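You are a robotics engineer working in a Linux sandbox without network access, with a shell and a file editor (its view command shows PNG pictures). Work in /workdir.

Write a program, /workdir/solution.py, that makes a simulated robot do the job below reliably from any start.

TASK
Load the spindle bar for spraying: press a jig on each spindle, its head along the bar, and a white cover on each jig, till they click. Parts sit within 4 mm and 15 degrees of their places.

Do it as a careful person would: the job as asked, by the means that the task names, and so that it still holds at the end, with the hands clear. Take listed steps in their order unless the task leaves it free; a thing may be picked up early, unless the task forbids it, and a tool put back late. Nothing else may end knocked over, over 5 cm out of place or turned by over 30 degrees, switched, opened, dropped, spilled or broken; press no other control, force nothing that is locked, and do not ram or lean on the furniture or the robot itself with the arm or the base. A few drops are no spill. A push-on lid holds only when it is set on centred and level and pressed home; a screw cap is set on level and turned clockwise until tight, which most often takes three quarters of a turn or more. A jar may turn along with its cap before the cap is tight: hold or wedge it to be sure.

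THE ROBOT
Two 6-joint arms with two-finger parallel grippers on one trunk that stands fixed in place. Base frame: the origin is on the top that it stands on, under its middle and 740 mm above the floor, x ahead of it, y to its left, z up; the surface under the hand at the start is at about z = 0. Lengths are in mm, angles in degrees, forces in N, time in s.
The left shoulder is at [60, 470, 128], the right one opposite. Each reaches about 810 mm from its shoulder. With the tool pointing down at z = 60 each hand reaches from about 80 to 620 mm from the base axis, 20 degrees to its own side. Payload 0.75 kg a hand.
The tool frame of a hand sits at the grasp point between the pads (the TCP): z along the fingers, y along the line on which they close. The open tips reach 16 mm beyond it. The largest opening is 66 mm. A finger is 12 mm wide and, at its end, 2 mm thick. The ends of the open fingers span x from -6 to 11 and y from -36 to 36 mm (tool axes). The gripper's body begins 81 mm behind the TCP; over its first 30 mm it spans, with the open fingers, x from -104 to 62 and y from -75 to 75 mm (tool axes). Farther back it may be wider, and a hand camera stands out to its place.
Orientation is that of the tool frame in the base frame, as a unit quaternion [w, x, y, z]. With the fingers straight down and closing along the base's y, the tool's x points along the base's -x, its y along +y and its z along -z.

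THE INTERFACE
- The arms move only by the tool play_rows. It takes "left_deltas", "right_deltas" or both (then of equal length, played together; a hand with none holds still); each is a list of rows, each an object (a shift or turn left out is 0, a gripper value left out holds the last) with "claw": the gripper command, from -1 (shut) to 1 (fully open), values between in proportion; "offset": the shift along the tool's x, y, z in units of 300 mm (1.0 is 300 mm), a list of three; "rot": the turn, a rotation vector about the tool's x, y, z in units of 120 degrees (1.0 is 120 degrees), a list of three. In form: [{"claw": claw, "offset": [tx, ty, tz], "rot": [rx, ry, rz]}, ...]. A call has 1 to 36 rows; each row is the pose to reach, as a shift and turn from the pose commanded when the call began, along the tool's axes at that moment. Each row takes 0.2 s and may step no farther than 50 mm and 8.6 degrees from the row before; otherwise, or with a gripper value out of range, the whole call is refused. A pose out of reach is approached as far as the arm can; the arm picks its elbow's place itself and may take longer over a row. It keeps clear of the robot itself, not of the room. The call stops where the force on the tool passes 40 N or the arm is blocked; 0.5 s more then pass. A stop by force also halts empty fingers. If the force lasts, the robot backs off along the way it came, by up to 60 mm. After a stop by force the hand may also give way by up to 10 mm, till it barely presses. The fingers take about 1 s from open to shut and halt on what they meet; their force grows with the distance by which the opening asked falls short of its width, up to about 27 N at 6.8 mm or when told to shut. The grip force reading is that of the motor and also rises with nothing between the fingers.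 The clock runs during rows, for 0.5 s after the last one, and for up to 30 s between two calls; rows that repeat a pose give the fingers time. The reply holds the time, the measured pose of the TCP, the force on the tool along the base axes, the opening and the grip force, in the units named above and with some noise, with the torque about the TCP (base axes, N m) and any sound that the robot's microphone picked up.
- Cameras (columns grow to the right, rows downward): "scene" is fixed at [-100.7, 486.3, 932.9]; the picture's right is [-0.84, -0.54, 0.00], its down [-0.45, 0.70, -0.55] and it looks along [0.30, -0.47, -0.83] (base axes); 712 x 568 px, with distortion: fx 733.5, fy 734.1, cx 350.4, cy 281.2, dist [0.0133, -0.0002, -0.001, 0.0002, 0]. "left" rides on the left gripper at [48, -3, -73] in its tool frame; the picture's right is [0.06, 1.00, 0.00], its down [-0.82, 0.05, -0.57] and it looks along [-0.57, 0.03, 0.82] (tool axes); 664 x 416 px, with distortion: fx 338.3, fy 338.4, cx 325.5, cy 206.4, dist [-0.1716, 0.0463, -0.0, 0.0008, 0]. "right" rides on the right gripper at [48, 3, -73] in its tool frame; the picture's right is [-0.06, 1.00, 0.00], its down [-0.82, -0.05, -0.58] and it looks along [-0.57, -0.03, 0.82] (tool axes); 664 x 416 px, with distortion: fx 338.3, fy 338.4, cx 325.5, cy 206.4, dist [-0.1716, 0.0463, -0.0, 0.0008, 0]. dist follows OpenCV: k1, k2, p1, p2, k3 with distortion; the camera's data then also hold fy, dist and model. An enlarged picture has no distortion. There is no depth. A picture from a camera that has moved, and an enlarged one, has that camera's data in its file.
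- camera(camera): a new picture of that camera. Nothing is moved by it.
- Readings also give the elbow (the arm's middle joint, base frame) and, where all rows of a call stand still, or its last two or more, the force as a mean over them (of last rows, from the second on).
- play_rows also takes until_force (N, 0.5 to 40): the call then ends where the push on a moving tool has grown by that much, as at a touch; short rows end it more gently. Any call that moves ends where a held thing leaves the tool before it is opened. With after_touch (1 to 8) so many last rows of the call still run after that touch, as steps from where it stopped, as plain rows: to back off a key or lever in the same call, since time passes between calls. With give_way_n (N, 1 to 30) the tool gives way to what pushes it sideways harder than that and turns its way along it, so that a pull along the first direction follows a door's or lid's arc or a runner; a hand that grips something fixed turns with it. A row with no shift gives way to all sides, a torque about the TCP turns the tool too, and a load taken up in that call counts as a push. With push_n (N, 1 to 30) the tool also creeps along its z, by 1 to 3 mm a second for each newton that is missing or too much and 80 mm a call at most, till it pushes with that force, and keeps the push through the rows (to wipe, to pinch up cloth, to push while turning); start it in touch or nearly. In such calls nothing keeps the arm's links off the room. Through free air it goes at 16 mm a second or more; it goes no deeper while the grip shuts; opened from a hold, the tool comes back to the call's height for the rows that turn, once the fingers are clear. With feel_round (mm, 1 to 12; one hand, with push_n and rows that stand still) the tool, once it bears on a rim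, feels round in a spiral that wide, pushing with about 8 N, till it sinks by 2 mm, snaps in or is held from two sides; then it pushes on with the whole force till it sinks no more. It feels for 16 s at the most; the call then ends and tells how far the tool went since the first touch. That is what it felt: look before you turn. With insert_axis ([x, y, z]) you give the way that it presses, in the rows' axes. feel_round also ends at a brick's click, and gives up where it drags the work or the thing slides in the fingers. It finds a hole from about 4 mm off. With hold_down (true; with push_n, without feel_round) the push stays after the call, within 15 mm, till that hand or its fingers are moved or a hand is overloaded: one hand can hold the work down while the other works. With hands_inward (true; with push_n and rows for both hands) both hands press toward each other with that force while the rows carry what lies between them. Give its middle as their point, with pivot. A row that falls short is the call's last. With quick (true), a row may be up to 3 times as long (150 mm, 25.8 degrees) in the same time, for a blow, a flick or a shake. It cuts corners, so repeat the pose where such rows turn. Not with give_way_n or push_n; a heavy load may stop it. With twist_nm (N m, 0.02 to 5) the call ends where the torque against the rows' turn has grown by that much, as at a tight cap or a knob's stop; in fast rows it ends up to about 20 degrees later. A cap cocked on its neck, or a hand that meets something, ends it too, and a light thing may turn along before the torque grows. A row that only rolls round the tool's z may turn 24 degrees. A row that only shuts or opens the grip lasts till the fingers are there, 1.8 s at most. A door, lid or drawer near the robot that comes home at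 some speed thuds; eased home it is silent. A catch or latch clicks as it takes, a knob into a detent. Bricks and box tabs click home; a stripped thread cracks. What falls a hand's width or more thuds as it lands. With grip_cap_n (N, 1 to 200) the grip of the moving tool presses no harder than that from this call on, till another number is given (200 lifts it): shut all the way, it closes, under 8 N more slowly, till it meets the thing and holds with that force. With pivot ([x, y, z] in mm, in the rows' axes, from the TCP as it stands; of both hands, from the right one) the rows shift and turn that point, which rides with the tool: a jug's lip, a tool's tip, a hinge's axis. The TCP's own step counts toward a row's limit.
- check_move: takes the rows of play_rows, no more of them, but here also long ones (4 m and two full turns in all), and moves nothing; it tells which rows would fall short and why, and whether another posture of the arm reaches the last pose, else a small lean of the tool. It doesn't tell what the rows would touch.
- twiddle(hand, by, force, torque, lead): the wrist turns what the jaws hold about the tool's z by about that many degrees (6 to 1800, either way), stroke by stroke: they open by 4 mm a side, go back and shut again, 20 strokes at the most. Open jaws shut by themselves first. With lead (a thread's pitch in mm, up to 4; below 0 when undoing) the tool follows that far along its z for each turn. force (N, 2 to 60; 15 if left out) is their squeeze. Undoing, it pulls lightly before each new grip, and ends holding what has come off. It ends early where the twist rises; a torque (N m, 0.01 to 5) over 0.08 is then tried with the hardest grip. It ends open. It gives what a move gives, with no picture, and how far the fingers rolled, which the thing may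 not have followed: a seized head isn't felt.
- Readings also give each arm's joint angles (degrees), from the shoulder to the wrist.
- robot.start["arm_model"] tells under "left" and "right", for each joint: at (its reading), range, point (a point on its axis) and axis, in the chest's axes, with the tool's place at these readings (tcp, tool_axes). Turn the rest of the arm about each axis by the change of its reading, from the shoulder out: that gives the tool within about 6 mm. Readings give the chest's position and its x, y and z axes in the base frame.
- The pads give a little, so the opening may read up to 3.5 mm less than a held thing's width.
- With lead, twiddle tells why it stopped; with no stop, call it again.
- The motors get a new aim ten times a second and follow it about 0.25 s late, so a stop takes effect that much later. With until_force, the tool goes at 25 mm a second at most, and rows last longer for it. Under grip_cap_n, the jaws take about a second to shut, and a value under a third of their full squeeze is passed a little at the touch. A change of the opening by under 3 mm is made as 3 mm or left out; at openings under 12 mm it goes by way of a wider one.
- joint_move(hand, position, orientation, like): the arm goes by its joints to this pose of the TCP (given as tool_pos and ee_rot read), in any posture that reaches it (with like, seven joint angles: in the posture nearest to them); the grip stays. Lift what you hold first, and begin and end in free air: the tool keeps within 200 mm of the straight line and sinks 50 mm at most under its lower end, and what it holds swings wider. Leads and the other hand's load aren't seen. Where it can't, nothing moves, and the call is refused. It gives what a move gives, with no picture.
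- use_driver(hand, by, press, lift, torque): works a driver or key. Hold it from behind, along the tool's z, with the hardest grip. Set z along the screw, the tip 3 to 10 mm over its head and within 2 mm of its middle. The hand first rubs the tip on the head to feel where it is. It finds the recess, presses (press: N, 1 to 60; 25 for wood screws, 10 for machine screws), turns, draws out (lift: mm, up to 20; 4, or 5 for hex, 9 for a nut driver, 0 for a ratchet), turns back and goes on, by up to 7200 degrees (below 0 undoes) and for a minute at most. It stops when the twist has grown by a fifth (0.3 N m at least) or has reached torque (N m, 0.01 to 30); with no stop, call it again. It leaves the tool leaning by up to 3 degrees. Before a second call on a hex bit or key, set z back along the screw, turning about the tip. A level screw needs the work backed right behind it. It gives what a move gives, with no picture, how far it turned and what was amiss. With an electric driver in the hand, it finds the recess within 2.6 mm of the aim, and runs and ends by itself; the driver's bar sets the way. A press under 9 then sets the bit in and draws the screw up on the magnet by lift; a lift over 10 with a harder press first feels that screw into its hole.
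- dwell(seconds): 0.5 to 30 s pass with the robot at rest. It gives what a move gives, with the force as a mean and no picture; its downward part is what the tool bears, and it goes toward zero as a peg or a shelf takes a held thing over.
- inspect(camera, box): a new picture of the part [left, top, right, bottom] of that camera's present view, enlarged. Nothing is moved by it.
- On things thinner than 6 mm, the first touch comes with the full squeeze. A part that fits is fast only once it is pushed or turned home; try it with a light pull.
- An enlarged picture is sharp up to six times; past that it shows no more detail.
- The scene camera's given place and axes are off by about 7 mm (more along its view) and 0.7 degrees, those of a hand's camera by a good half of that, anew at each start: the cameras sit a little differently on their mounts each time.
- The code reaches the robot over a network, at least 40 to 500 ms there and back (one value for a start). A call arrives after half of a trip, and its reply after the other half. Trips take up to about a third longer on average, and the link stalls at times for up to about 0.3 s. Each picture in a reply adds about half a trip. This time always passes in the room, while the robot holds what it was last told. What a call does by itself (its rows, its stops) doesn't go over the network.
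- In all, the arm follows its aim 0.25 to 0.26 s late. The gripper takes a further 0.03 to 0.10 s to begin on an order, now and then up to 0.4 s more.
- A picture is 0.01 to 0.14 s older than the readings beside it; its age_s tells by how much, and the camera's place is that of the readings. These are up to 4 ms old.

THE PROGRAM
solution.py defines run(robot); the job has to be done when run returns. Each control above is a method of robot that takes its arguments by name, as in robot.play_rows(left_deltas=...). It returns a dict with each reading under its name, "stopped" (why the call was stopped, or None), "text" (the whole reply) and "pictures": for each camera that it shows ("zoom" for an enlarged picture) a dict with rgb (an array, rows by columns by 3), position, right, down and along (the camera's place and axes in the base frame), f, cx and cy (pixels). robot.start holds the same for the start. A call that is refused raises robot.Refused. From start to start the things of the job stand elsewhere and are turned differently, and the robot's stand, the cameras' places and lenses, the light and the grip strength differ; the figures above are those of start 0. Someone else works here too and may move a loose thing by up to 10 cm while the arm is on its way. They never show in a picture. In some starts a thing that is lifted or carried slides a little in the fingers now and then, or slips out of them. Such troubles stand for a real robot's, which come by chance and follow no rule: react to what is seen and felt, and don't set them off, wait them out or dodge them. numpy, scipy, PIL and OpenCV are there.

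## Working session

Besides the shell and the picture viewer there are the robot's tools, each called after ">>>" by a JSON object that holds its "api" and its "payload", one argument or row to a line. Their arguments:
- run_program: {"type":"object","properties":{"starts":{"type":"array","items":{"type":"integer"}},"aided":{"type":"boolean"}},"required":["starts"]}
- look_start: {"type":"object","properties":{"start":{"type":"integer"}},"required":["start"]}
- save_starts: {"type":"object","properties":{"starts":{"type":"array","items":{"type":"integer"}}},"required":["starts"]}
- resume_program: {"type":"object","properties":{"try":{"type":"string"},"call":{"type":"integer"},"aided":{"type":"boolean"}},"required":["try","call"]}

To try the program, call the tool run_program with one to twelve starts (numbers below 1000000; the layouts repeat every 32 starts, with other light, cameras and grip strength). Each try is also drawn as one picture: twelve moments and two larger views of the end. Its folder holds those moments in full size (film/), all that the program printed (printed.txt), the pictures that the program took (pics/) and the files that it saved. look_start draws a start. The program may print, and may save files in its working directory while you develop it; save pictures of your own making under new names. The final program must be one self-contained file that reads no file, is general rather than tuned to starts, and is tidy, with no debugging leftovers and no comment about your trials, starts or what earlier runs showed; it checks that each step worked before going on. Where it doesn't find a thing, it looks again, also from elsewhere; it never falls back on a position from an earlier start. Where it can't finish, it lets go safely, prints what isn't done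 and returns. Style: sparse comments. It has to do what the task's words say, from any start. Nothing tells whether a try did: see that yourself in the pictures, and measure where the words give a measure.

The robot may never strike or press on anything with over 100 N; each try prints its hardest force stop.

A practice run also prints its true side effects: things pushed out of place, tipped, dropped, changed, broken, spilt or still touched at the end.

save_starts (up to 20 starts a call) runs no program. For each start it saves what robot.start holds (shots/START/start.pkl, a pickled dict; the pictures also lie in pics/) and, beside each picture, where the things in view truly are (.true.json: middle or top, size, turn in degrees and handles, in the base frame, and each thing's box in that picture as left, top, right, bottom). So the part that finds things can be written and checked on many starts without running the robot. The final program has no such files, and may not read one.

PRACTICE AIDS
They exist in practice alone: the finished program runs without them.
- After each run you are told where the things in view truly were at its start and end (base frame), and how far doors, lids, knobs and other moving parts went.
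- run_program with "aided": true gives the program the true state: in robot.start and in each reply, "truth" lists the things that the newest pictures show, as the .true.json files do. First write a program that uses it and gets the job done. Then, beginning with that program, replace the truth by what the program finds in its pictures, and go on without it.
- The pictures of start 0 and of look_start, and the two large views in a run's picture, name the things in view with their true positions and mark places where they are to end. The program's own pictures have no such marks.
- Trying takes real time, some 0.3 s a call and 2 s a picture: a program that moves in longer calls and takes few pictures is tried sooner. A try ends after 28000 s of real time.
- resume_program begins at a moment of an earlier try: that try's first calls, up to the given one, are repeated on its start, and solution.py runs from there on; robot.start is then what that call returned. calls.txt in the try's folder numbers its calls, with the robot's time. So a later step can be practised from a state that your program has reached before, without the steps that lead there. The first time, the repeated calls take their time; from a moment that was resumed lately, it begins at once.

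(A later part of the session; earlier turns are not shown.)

View /workdir/v/a.jpg

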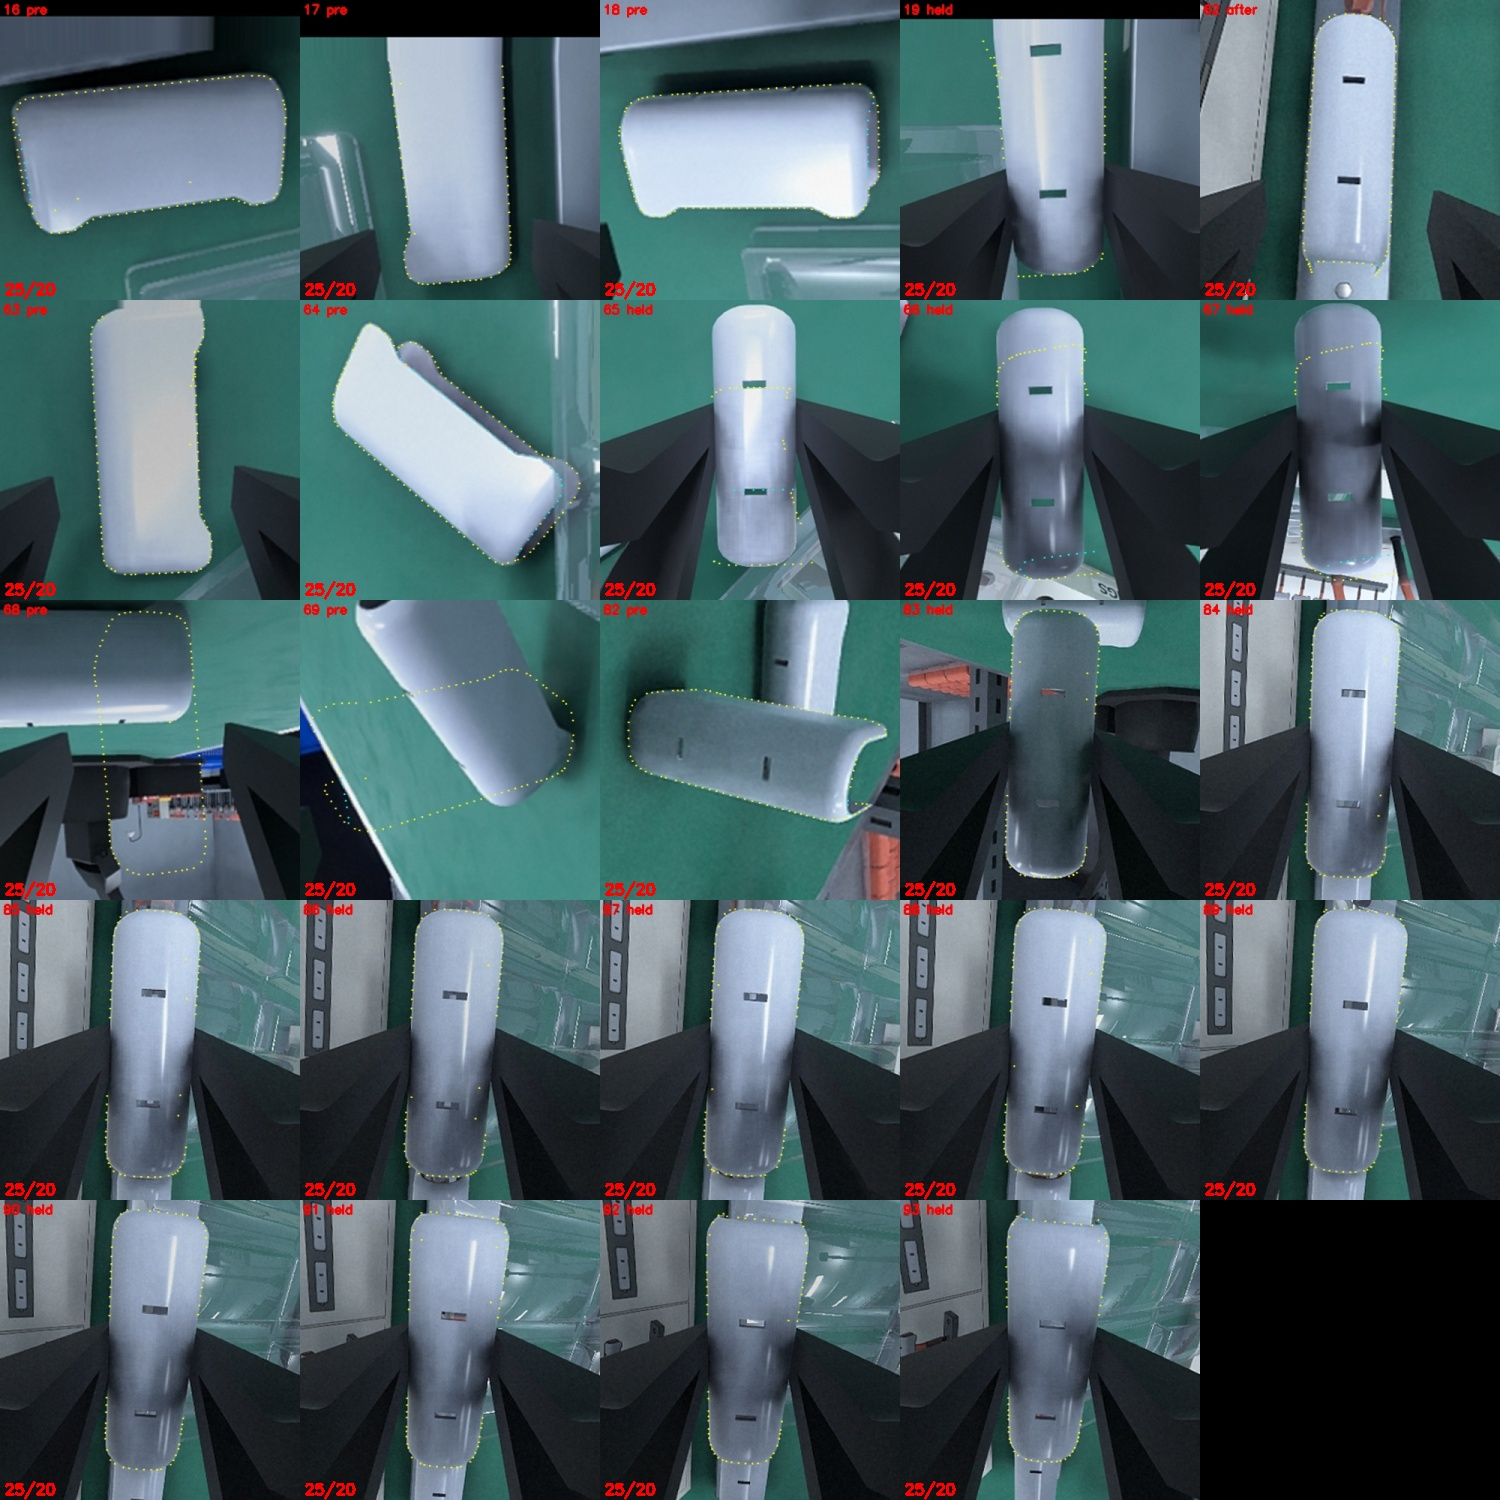

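```bash
cd /workdir && wc -l src/*.py && cat src/a_geom.py src/b_shapes.py src/c_view.py
```

```text
  144 src/a_geom.py
  162 src/b_shapes.py
  150 src/c_view.py
  281 src/d_fit.py
  222 src/e_scene.py
  250 src/f_arm.py
  328 src/g_plan.py
  376 src/h_job.py
 1913 total
"""Loads the spindle bar: six jigs onto the spindles, then six covers onto the jigs.

Lengths are in mm, angles in degrees, poses are 4x4 matrices in the base frame.
"""
import collections
import contextlib
import functools
import itertools

import cv2
import numpy as np
from scipy import ndimage
from scipy.spatial import cKDTree
from scipy.spatial.transform import Rotation

inv = np.linalg.inv
norm = np.linalg.norm
UP = np.array([0.0, 0.0, 1.0])
SIDES = ("left", "right")


# ---------------------------------------------------------------- geometry

def rot(vector):
    return cv2.Rodrigues(np.radians(np.asarray(vector, float)))[0]


def rotvec(R):
    return np.degrees(Rotation.from_matrix(R).as_rotvec())


def spin(axis, angle):
    """Rotation matrices about the coordinate axis 0, 1 or 2; angle may be an array."""
    angle = np.radians(np.asarray(angle, float))
    i, j = (axis + 1) % 3, (axis + 2) % 3
    R = np.zeros(angle.shape + (3, 3))
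    R[..., axis, axis] = 1
    R[..., i, i] = R[..., j, j] = np.cos(angle)
    R[..., j, i] = np.sin(angle)
    R[..., i, j] = -R[..., j, i]
    return R


def pose(R=np.eye(3), p=(0, 0, 0)):
    R, p = np.asarray(R, float), np.asarray(p, float)
    T = np.zeros(np.broadcast_shapes(R.shape[:-2], p.shape[:-1]) + (4, 4))
    T[..., :3, :3], T[..., :3, 3], T[..., 3, 3] = R, p, 1
    return T


def shift(*p):
    return pose(p=np.ravel(p))


def raised(T, by):
    return shift(0, 0, by) @ T


def apply(T, points):
    return np.asarray(points, float) @ np.swapaxes(T[..., :3, :3], -1, -2) + (
        T[..., None, :3, 3] if np.ndim(points) > 1 else T[..., :3, 3])


def unit(v):
    v = np.asarray(v, float)
    return v / np.maximum(norm(v, axis=-1, keepdims=True), 1e-12)


def angle_between(a, b):
    return np.degrees(np.arccos(np.clip(np.sum(unit(a) * unit(b), -1), -1, 1)))


def gap(A, B):
    """Distance and angle between two poses."""
    cos = (np.sum(A[..., :3, :3] * B[..., :3, :3], (-1, -2)) - 1) / 2
    return norm(A[..., :3, 3] - B[..., :3, 3], axis=-1), np.degrees(np.arccos(np.clip(cos, -1, 1)))


def blend(A, B, fractions):
    t = np.asarray(fractions, float)[:, None]
    turn = Rotation.from_rotvec(t * np.radians(rotvec(A[:3, :3].T @ B[:3, :3]))).as_matrix()
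    return pose(A[:3, :3] @ turn, A[:3, 3] + t * (B[:3, 3] - A[:3, 3]))


def grid(*axes):
    return np.stack(np.meshgrid(*axes, indexing="ij"), -1).reshape(-1, len(axes)).astype(float)


def cheapest(costs, extra, patience):
    """The index with the least sum of costs and extra(*index), which is slow and never negative."""
    best, least = None, np.inf
    for flat in np.argsort(costs, axis=None)[:patience]:
        index = np.unravel_index(flat, costs.shape)
        if costs[index] >= least - 0.2:
            break
        total = costs[index] + extra(*index)
        if total < least:
            best, least = index, total
    return best, least


# ---------------------------------------------------------------- kinematics

SHOULDER = {"left": np.array([60.0, 470.0, 128.0]), "right": np.array([60.0, -470.0, 128.0])}
UPPER_ARM, UPPER_BEND, FOREARM, HAND = 305.85, 11.227, 300.0, 199.744
# The upper arm may not lean far back: a wall and a shelf stand close to the bench.
LIMITS = np.array([[-150, 150], [-26, 66], [20, 165], [-160, 160], [14, 120], [-166, 166]], float)
WRIST_TO_TOOL = np.array([[0.0, 0, 1], [0, 1, 0], [-1, 0, 0]])


def forward(side, q):
    """Tool pose, elbow and wrist point for joint angles q (..., 6)."""
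    q = np.asarray(q, float)
    swing = spin(2, q[..., 0])
    elbow = SHOULDER[side] + UPPER_ARM * (swing @ spin(1, q[..., 1] + UPPER_BEND))[..., 2]
    R = swing @ spin(1, q[..., 1] + q[..., 2] - 90)
    wrist = elbow + FOREARM * R[..., 0]
    R = R @ spin(0, q[..., 3]) @ spin(1, q[..., 4]) @ spin(0, q[..., 5])
    return pose(R @ WRIST_TO_TOOL, wrist + HAND * R[..., 0]), elbow, wrist


def inverse(side, T):
    """Joint angles (elbow up, wrist bent down) for tool poses; beyond the limits where out of reach."""
    w = T[..., :3, 3] - HAND * T[..., :3, 2] - SHOULDER[side]
    d = np.clip(norm(w, axis=-1), 50, UPPER_ARM + FOREARM - 0.01)
    lift = np.degrees(np.arccos((UPPER_ARM ** 2 + d * d - FOREARM ** 2) / (2 * UPPER_ARM * d)))
    knee = np.degrees(np.arccos((UPPER_ARM ** 2 + FOREARM ** 2 - d * d) / (2 * UPPER_ARM * FOREARM)))
    q1 = np.degrees(np.arctan2(w[..., 1], w[..., 0]))
    q2 = np.degrees(np.arctan2(np.hypot(w[..., 0], w[..., 1]), w[..., 2])) - lift - UPPER_BEND
    q3 = 180 - knee + UPPER_BEND
    M = np.swapaxes(spin(2, q1) @ spin(1, q2 + q3 - 90), -1, -2) @ T[..., :3, :3] @ WRIST_TO_TOOL.T
    q4 = np.degrees(np.arctan2(M[..., 1, 0], -M[..., 2, 0]))
    q5 = np.degrees(np.arccos(np.clip(M[..., 0, 0], -1, 1)))
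    q6 = np.degrees(np.arctan2(M[..., 0, 1], M[..., 0, 2]))
    return np.stack([q1, q2, q3, q4, q5, q6], -1)


def room(q, limits=LIMITS):
    """How far these joint angles are from the limits; below 0 where out of reach."""
    q, swing = np.array(q), np.radians(q[..., 0])
    q[..., 1] *= np.where(q[..., 1] < 0, np.maximum(np.abs(np.cos(swing)), np.abs(np.sin(swing))), 1)
    return np.minimum(q - limits[:, 0], limits[:, 1] - q).min(-1)



# ---------------------------------------------------------------- shapes

def refine(sheet, step):
    """Subdivides a grid of vertices (m, n, k) until no edge is longer than step."""
    for _ in range(2):
        counts = np.ceil(norm(np.diff(sheet[..., :3], axis=0), axis=-1).max(1) / step).clip(1).astype(int)
        strips = [np.linspace(a, b, n, endpoint=False) for a, b, n in zip(sheet, sheet[1:], counts)]
        sheet = np.concatenate(strips + [sheet[-1:]]).swapaxes(0, 1)
    return sheet


def thin_out(points, cell):
    """Indices of one point per cell."""
    key = np.floor(points / cell).astype(np.int64) @ [1 << 40, 1 << 20, 1]
    return np.unique(key, return_index=True)[1]


def lathe(profile, x=0.0, y=0.0, segments=16):
    a = np.linspace(0, 2 * np.pi, segments + 1)
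    return np.array([np.c_[x + r * np.cos(a), y + r * np.sin(a), np.full(len(a), z)] for r, z in profile])


def plate(x, y, z):
    return grid(x, y, [z]).reshape(2, 2, 3)


def box_sides(x, y, z):
    ring = [(x[0], y[0]), (x[1], y[0]), (x[1], y[1]), (x[0], y[1]), (x[0], y[0])]
    return np.array([[(*corner, height) for corner in ring] for height in z], float)


def arch(x, half, top, rise, feet, power=2.4):
    """U-shaped section at x, from the foot at -y over the top to the foot at +y."""
    a = np.linspace(np.pi, 0, 13)
    y = half * np.sign(np.cos(a)) * np.abs(np.cos(a)) ** (2 / power)
    z = top - rise + rise * np.abs(np.sin(a)) ** (2 / power)
    return np.c_[np.full(15, x), np.r_[-half, y, half], np.r_[feet[0], z, feet[1]]]


class Shape:
    """A body made of sheets: its possible outline edges, surface points and distance field."""

    def __init__(self, outlined, plain=(), step=2.5, field=True):
        edges = [self.edges_of(refine(sheet, step)) for sheet in outlined]
        self.edge_at, self.edge_along, self.side_a, self.side_b = np.concatenate(edges, 1)
        fine = np.vstack([refine(s, step * 0.28).reshape(-1, 3) for s in [*outlined, *plain]])
        self.points = fine[thin_out(fine, step)]
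        self.low, self.high = fine.min(0), fine.max(0)
        self.centre = (self.low + self.high) / 2
        self.radius = norm(self.points - self.centre, axis=1).max()
        self.field = None
        if field:
            self.corner = self.low - 16
            empty = np.ones(np.ceil(self.high - self.low + 33).astype(int), bool)
            empty[tuple(np.rint(fine - self.corner).astype(int).T)] = False
            self.field = ndimage.distance_transform_edt(empty).astype(np.float32)

    @staticmethod
    def edges_of(sheet):
        found = []
        for s in (sheet, sheet.swapaxes(0, 1)):
            at, along = (s[:, 1:] + s[:, :-1]) / 2, np.diff(s, axis=1)
            across = np.diff(at, axis=0)
            if np.allclose(s[0], s[-1]):
                sides = across, -np.roll(across, 1, 0)
                at, along = at[:-1], along[:-1]
            else:
                sides = np.concatenate([across, -across[-1:]]), np.concatenate([across[:1], -across])
            found.append(np.reshape([at, along, *sides], (4, -1, 3)))
        return np.concatenate(found, 1)

    def distance(self, points):
        """Distance from the surface, good up to 16 mm."""
        index = np.rint(points - self.corner).astype(np.int32)
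        return self.field[tuple(np.clip(index[..., k], 0, self.field.shape[k] - 1) for k in range(3))]

    def displacement(self, A, B):
        """How far apart two poses put any of its points."""
        return norm(apply(A, self.points) - apply(B, self.points), axis=1).max()

    def hides(self, points, directions):
        """Whether rays from these points run into the body."""
        steps = np.arange(0, 1.4 * self.radius, 1.1, dtype=np.float32)[:, None, None]
        return (self.distance(points.astype(np.float32) + steps * directions.astype(np.float32)) < 0.5).any(0)


def jig_shape():
    """Origin at the socket's mouth, z up the stem, x along the head, the long wall at +y."""
    socket = lathe([(3.8, 0), (6, 0), (6, 36), (6.3, 36.6), (6.3, 39.6), (3.5, 41.6)])
    neck = np.array([box_sides((-w, w), y, [z])[0] for z, w, y in
                     [(41, 5, (-2.6, 3.2)), (55, 5.3, (2.7, 6.8)), (64, 6.3, (5.9, 9.1)), (68, 7.6, (7.2, 9.7))]])
    sections = [(8, 100, 78, 68), (26, 100, 78, 68), (30, 99.6, 79, 69.5), (33, 96.5, 80, 70)]
    heads = [np.array([arch(sign * x, 9.8, top, top - 90, feet) for x, top, *feet in sections]) for sign in (-1, 1)]
    bridge = grid([-8, 8], [9.8], [68, 91]).reshape(2, 2, 3)
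    ribs = [grid([x], [-8.5, 8.5], [79, 85]).reshape(2, 2, 3) for x in (-9, 9)]
    return Shape([socket, neck, *heads, bridge], ribs)


def cover_shape():
    """Origin in the middle, x along the cover, z toward its crown."""
    half = [(19.5, 12.1, 15.5, -13), (26.5, 12.1, 15.5, -15.8), (29, 12.1, 15.5, -15.8),
            (33.1, 11.1, 15.2, -15.4), (35.1, 10.5, 12.5, -13.4), (36.1, 9.9, 10.8, -11.1)]
    sections = [(-x, *rest) for x, *rest in half[::-1]] + half
    return Shape([np.array([arch(x, w, top, top - 3.3, (foot, foot), 3.0) for x, w, top, foot in sections])])


JIG, COVER = jig_shape(), cover_shape()
JIG.name, COVER.name = "jig", "cover"

# The bar, rack and tray have x along their length and the origin on the table.
PINS = 90.0 * (np.arange(6) - 2.5)
BAR_TOP, SEAT_HEIGHT, PIN_TOP = 16.0, 36.0, 68.0
COVER_HEIGHT = 88.0     # of a seated cover's middle over its jig's origin
PIN = [(6.5, 16), (6.5, 19), (5, 19), (5, SEAT_HEIGHT), (3.1, SEAT_HEIGHT), (3.1, 64), (1.5, PIN_TOP)]
BAR = Shape([plate((-275, 275), (-25, 25), BAR_TOP)] + [lathe(PIN, x) for x in PINS],
            [box_sides((-275, 275), (-25, 25), (0, BAR_TOP))], step=3.5, field=False)
SPINDLE = Shape([lathe(PIN)], field=False)
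HOLES = 44.0 * (np.arange(6) - 2.5)
RACK = Shape([plate((-135, 135), (-20, 20), 30)],
             [box_sides((-135, 135), (-20, 20), (0, 30)), plate((-152, 152), (-20, 20), 5)], step=3.5, field=False)
TRAY = Shape([plate((-88.5, 88.5), (-66.5, 66.5), 15)],
             [box_sides((-88.5, 88.5), (-66.5, 66.5), (0, 15))], step=4, field=False)
# The leaflet is a tent; its origin is the middle of its front foot, and it faces +y.
LEAFLET = Shape([np.array([[(x, 0, 0), (x, -96, 265)] for x in (-210, 210)], float)],
                [np.array([[(x, -193, 0), (x, -96, 265)] for x in (-210, 210)], float)], step=7, field=False)

# Sections of a finger in tool axes: z, x from and to, y from and to (outward from the pad).
FINGER = np.array([(-73, -21, 21, 5, 26), (-58, -21, 21, 5, 26), (-50, -28, 28, 4.5, 26), (-42, -27, 27, 4, 24.5),
                   (-35, -24, 21.5, 3.4, 22), (-20, -17.5, 16.5, 2.3, 17), (0, -10, 12.5, 1, 9), (16, -3.5, 8.5, 0, 2)])
FINGER_TIP = np.array([2.5, 0.0, 16.0])
SIGHT = unit([-48, 0, 88])      # from the hand's camera to what it holds
HAND_BOXES = np.array([((-18, -76, -99), (28, 76, -73)), ((18, -14, -96), (64, 14, -69)),
                       ((-108, -23, -139), (-40, 23, -95)), ((-43, -22, -135), (15, 22, -85)),
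                       ((-44, -44, -240), (44, 44, -132))], float)


def finger_corners(opening, sign, grow=0.0):
    return np.array([[(x, sign * (opening / 2 + y), z + grow) for x in (x0 - grow, x1 + grow) for y in (y0 - grow, y1 + grow)]
                     for z, x0, x1, y0, y1 in FINGER])


def hand_corners(opening):
    boxes = [grid(*box.T) for box in HAND_BOXES]
    return np.vstack([finger_corners(opening, sign).reshape(-1, 3) for sign in (-1, 1)] + boxes)


def box_distance(outside):
    """Signed distance from the overshoots along three axes."""
    return np.sqrt(sum(np.maximum(d, 0) ** 2 for d in outside)) + np.minimum(np.maximum.reduce(outside), 0)


def finger_distance(points, opening):
    x, y, z = points[..., 0], np.abs(points[..., 1]) - opening / 2, points[..., 2]
    x0, x1, y0, y1 = (np.interp(z, FINGER[:, 0], FINGER[:, k]) for k in range(1, 5))
    return box_distance([0.93 * np.maximum(x0 - x, x - x1), np.maximum(y0 - y, 0.93 * (y - y1)), np.maximum(z - 16, -73 - z)])


def body_distance(points):
    return np.minimum.reduce([box_distance([np.maximum(low[k] - points[..., k], points[..., k] - high[k]) for k in range(3)])
                              for low, high in HAND_BOXES])


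# ---------------------------------------------------------------- pictures and calibration

CANVAS = (800, 480)


def camera_pose(picture):
    axes = np.c_[picture["right"], picture["down"], picture["along"]]
    return pose(Rotation.from_matrix(axes).as_matrix(), picture["position"])


class Model:
    """How an arm and its camera truly stand, against what their readings say."""

    # Spread of the errors: six joints, camera turn, camera shift, base tilt, base shift, lens.
    SPREAD = np.array([0.6] * 3 + [3.0] * 3 + [0.3] * 3 + [3.0] * 3 + [0.2] * 2 + [2.0] * 3 + [0.4, 0.7, 0.7])

    def __init__(self, side, start):
        self.side = side
        picture = start["pictures"][side]
        signs = [-1, 1, 1, -1, 1, -1] if side == "left" else 1
        q = np.array(start["arm_model"][side]["at"])[[0, 1, 3, 4, 5, 6]] * signs
        self.given_mount = inv(forward(side, q)[0]) @ camera_pose(picture)
        self.given_f = picture["f"]
        K = np.array([[picture["f"], 0, picture["cx"]], [0, picture.get("fy", picture["f"]), picture["cy"]], [0, 0, 1]])
        straight = np.array([[picture["f"], 0, CANVAS[0] / 2], [0, picture["f"], CANVAS[1] / 2], [0, 0, 1]])
        self.maps = cv2.initUndistortRectifyMap(K, np.array(picture.get("dist", np.zeros(5))), None, straight, CANVAS, cv2.CV_32FC1)
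        height, width = picture["rgb"].shape[:2]
        self.frame = (self.maps[0] > 2) & (self.maps[0] < width - 3) & (self.maps[1] > 2) & (self.maps[1] < height - 3)
        self.level = np.eye(4)
        self.set_errors(np.zeros(len(self.SPREAD)))

    def set_errors(self, e):
        self.errors, self.offsets = e, e[:6]
        self.mount = pose(rot(e[6:9]), e[9:12]) @ self.given_mount
        foot = SHOULDER[self.side] * [1, 1, 0]
        self.base = self.level @ pose(rot([e[12], e[13], 0]), foot + e[14:17]) @ shift(-foot)
        self.f = self.given_f * (1 + e[17] / 100)
        self.centre = np.array(CANVAS) / 2 + e[18:20]

    def tool(self, q):
        return self.base @ forward(self.side, q + self.offsets)[0]

    def solve(self, T):
        return inverse(self.side, inv(self.base) @ T) - self.offsets


class View:
    """An undistorted picture of a hand camera."""

    def __init__(self, picture, model, opening):
        self.model, self.opening = model, opening
        self.q = inverse(model.side, camera_pose(picture) @ inv(model.given_mount))
        self.rgb = cv2.remap(picture["rgb"], *model.maps, cv2.INTER_CUBIC, borderMode=cv2.BORDER_REPLICATE)
        self.locate()

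    def locate(self):
        self.tool = self.model.tool(self.q)
        self.pose = self.tool @ self.model.mount
        self.eye, self.from_base = self.pose[:3, 3], inv(self.pose)
        free = self.model.frame.astype(np.uint8)
        for sign in (-1, 1):
            sections = finger_corners(self.opening, sign, 0.7)[2:]
            for pair in zip(sections, sections[1:]):
                outline = self.project(apply(self.tool, np.vstack(pair)))
                cv2.fillConvexPoly(free, cv2.convexHull(np.int32(np.rint(outline))), 0)
        self.free = cv2.erode(free, np.ones((3, 3), np.uint8))

    def project(self, points):
        local = apply(self.from_base, points)
        return self.model.centre + self.model.f * local[..., :2] / np.maximum(local[..., 2:], 5)

    def hide(self, points):
        """Leaves out the part of the picture that these points span."""
        cv2.fillConvexPoly(self.free, cv2.convexHull(np.int32(np.rint(self.project(points)))), 0)
        self.free = cv2.erode(self.free, np.ones((5, 5), np.uint8))

    def shows(self, pixels):
        return sample(self.free, pixels, cv2.INTER_NEAREST) > 0


def sample(image, pixels, mode=cv2.INTER_LINEAR):
    """Image values at pixel positions (..., 2); zero outside."""
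    flat = np.reshape(pixels, (-1, 2)).astype(np.float32)
    padded = np.zeros((len(flat) // 256 + 1, 256, 2), np.float32)
    padded.reshape(-1, 2)[:len(flat)] = flat
    values = cv2.remap(image, padded, None, mode)
    return values.reshape(-1, *image.shape[2:])[:len(flat)].reshape(np.shape(pixels)[:-1] + image.shape[2:])


def features(view):
    gray = cv2.cvtColor(view.rgb, cv2.COLOR_RGB2GRAY)
    mask = view.free & (cv2.blur(view.rgb.max(2), (5, 5)) > 50)
    keys, desc = cv2.SIFT_create(900, contrastThreshold=0.02).detectAndCompute(gray, mask)
    if len(keys) < 12:
        return np.zeros((0, 2)), None
    return np.array([k.pt for k in keys]) - 0.25, np.sqrt(desc / desc.sum(1, keepdims=True))


def match_views(views):
    """Rows of: view, other view, pixel, other pixel."""
    rows = [np.zeros((0, 6))]
    found = [(k, *features(view)) for k, view in enumerate(views)]
    for (i, at_i, desc_i), (j, at_j, desc_j) in itertools.combinations([f for f in found if len(f[1])], 2):
        likeness = desc_i @ desc_j.T
        best = likeness.argmax(1)
        second, first = np.partition(likeness, -2, axis=1)[:, -2:].T
        keep = (1 - first < 0.55 * (1 - second)) & (likeness.argmax(0)[best] == np.arange(len(best)))
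        if keep.sum() < 12:
            continue
        a, b = at_i[keep], at_j[best[keep]]
        rays = [(at - v.model.centre) / v.model.f for at, v in ((a, views[i]), (b, views[j]))]
        inliers = cv2.findEssentialMat(*rays, np.eye(3), cv2.USAC_DEFAULT, 0.999, 0.004)[1]
        if inliers is not None and inliers.sum() >= 12:
            keep = np.flatnonzero(inliers)
            keep = keep[::1 + len(keep) // 80]
            rows.append(np.c_[np.full(len(keep), i), np.full(len(keep), j), a[keep], b[keep]])
    return np.vstack(rows)


def calibrate(models, views):
    """Fits the arms' errors so that rays to the same features meet. Returns how many do."""
    matches = match_views(views)
    i, j = matches[:, :2].astype(int).T
    q = np.array([v.q for v in views])
    spread = np.tile(Model.SPREAD, len(models))

    def misses(x):
        cameras, lenses = np.zeros((len(views), 4, 4)), np.zeros((len(views), 3))
        for model, errors in zip(models, np.split(x, len(models))):
            model.set_errors(errors.copy())
            own = np.array([v.model is model for v in views])
            cameras[own], lenses[own] = model.tool(q[own]) @ model.mount, (*model.centre, model.f)
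        a, b = (np.einsum("nij,nj->ni", cameras[k, :3, :3], unit(np.c_[at - lenses[k, :2], lenses[k, 2]]))
                for k, at in ((i, matches[:, 2:4]), (j, matches[:, 4:6])))
        baseline = unit(cameras[j, :3, 3] - cameras[i, :3, 3])
        across_a, across_b = np.cross(baseline, a), np.cross(baseline, b)
        return lenses[i, 2] * np.sum(across_a * b, 1) / np.sqrt(np.sum(across_a ** 2 + across_b ** 2, 1) + 1e-9)

    x = np.concatenate([model.errors for model in models])
    for tolerance in (30, 20, 12, 7, 4, 2, 1, 0.7, 0.5, 0.5, 0.5):
        r = misses(x)
        J = np.stack([misses(x + 1e-3 * step) - r for step in np.eye(len(x))], 1) / 1e-3
        weight = (1 + (r / tolerance) ** 2) ** -1.5 / (2 * tolerance) ** 2
        x = x - np.linalg.solve(J.T @ (J * weight[:, None]) + np.diag(spread ** -2), J.T @ (weight * r) + x / spread ** 2)
    agreeing = int(np.sum(np.abs(misses(x)) < 0.7))
    for view in views:
        view.locate()
    return agreeing
```

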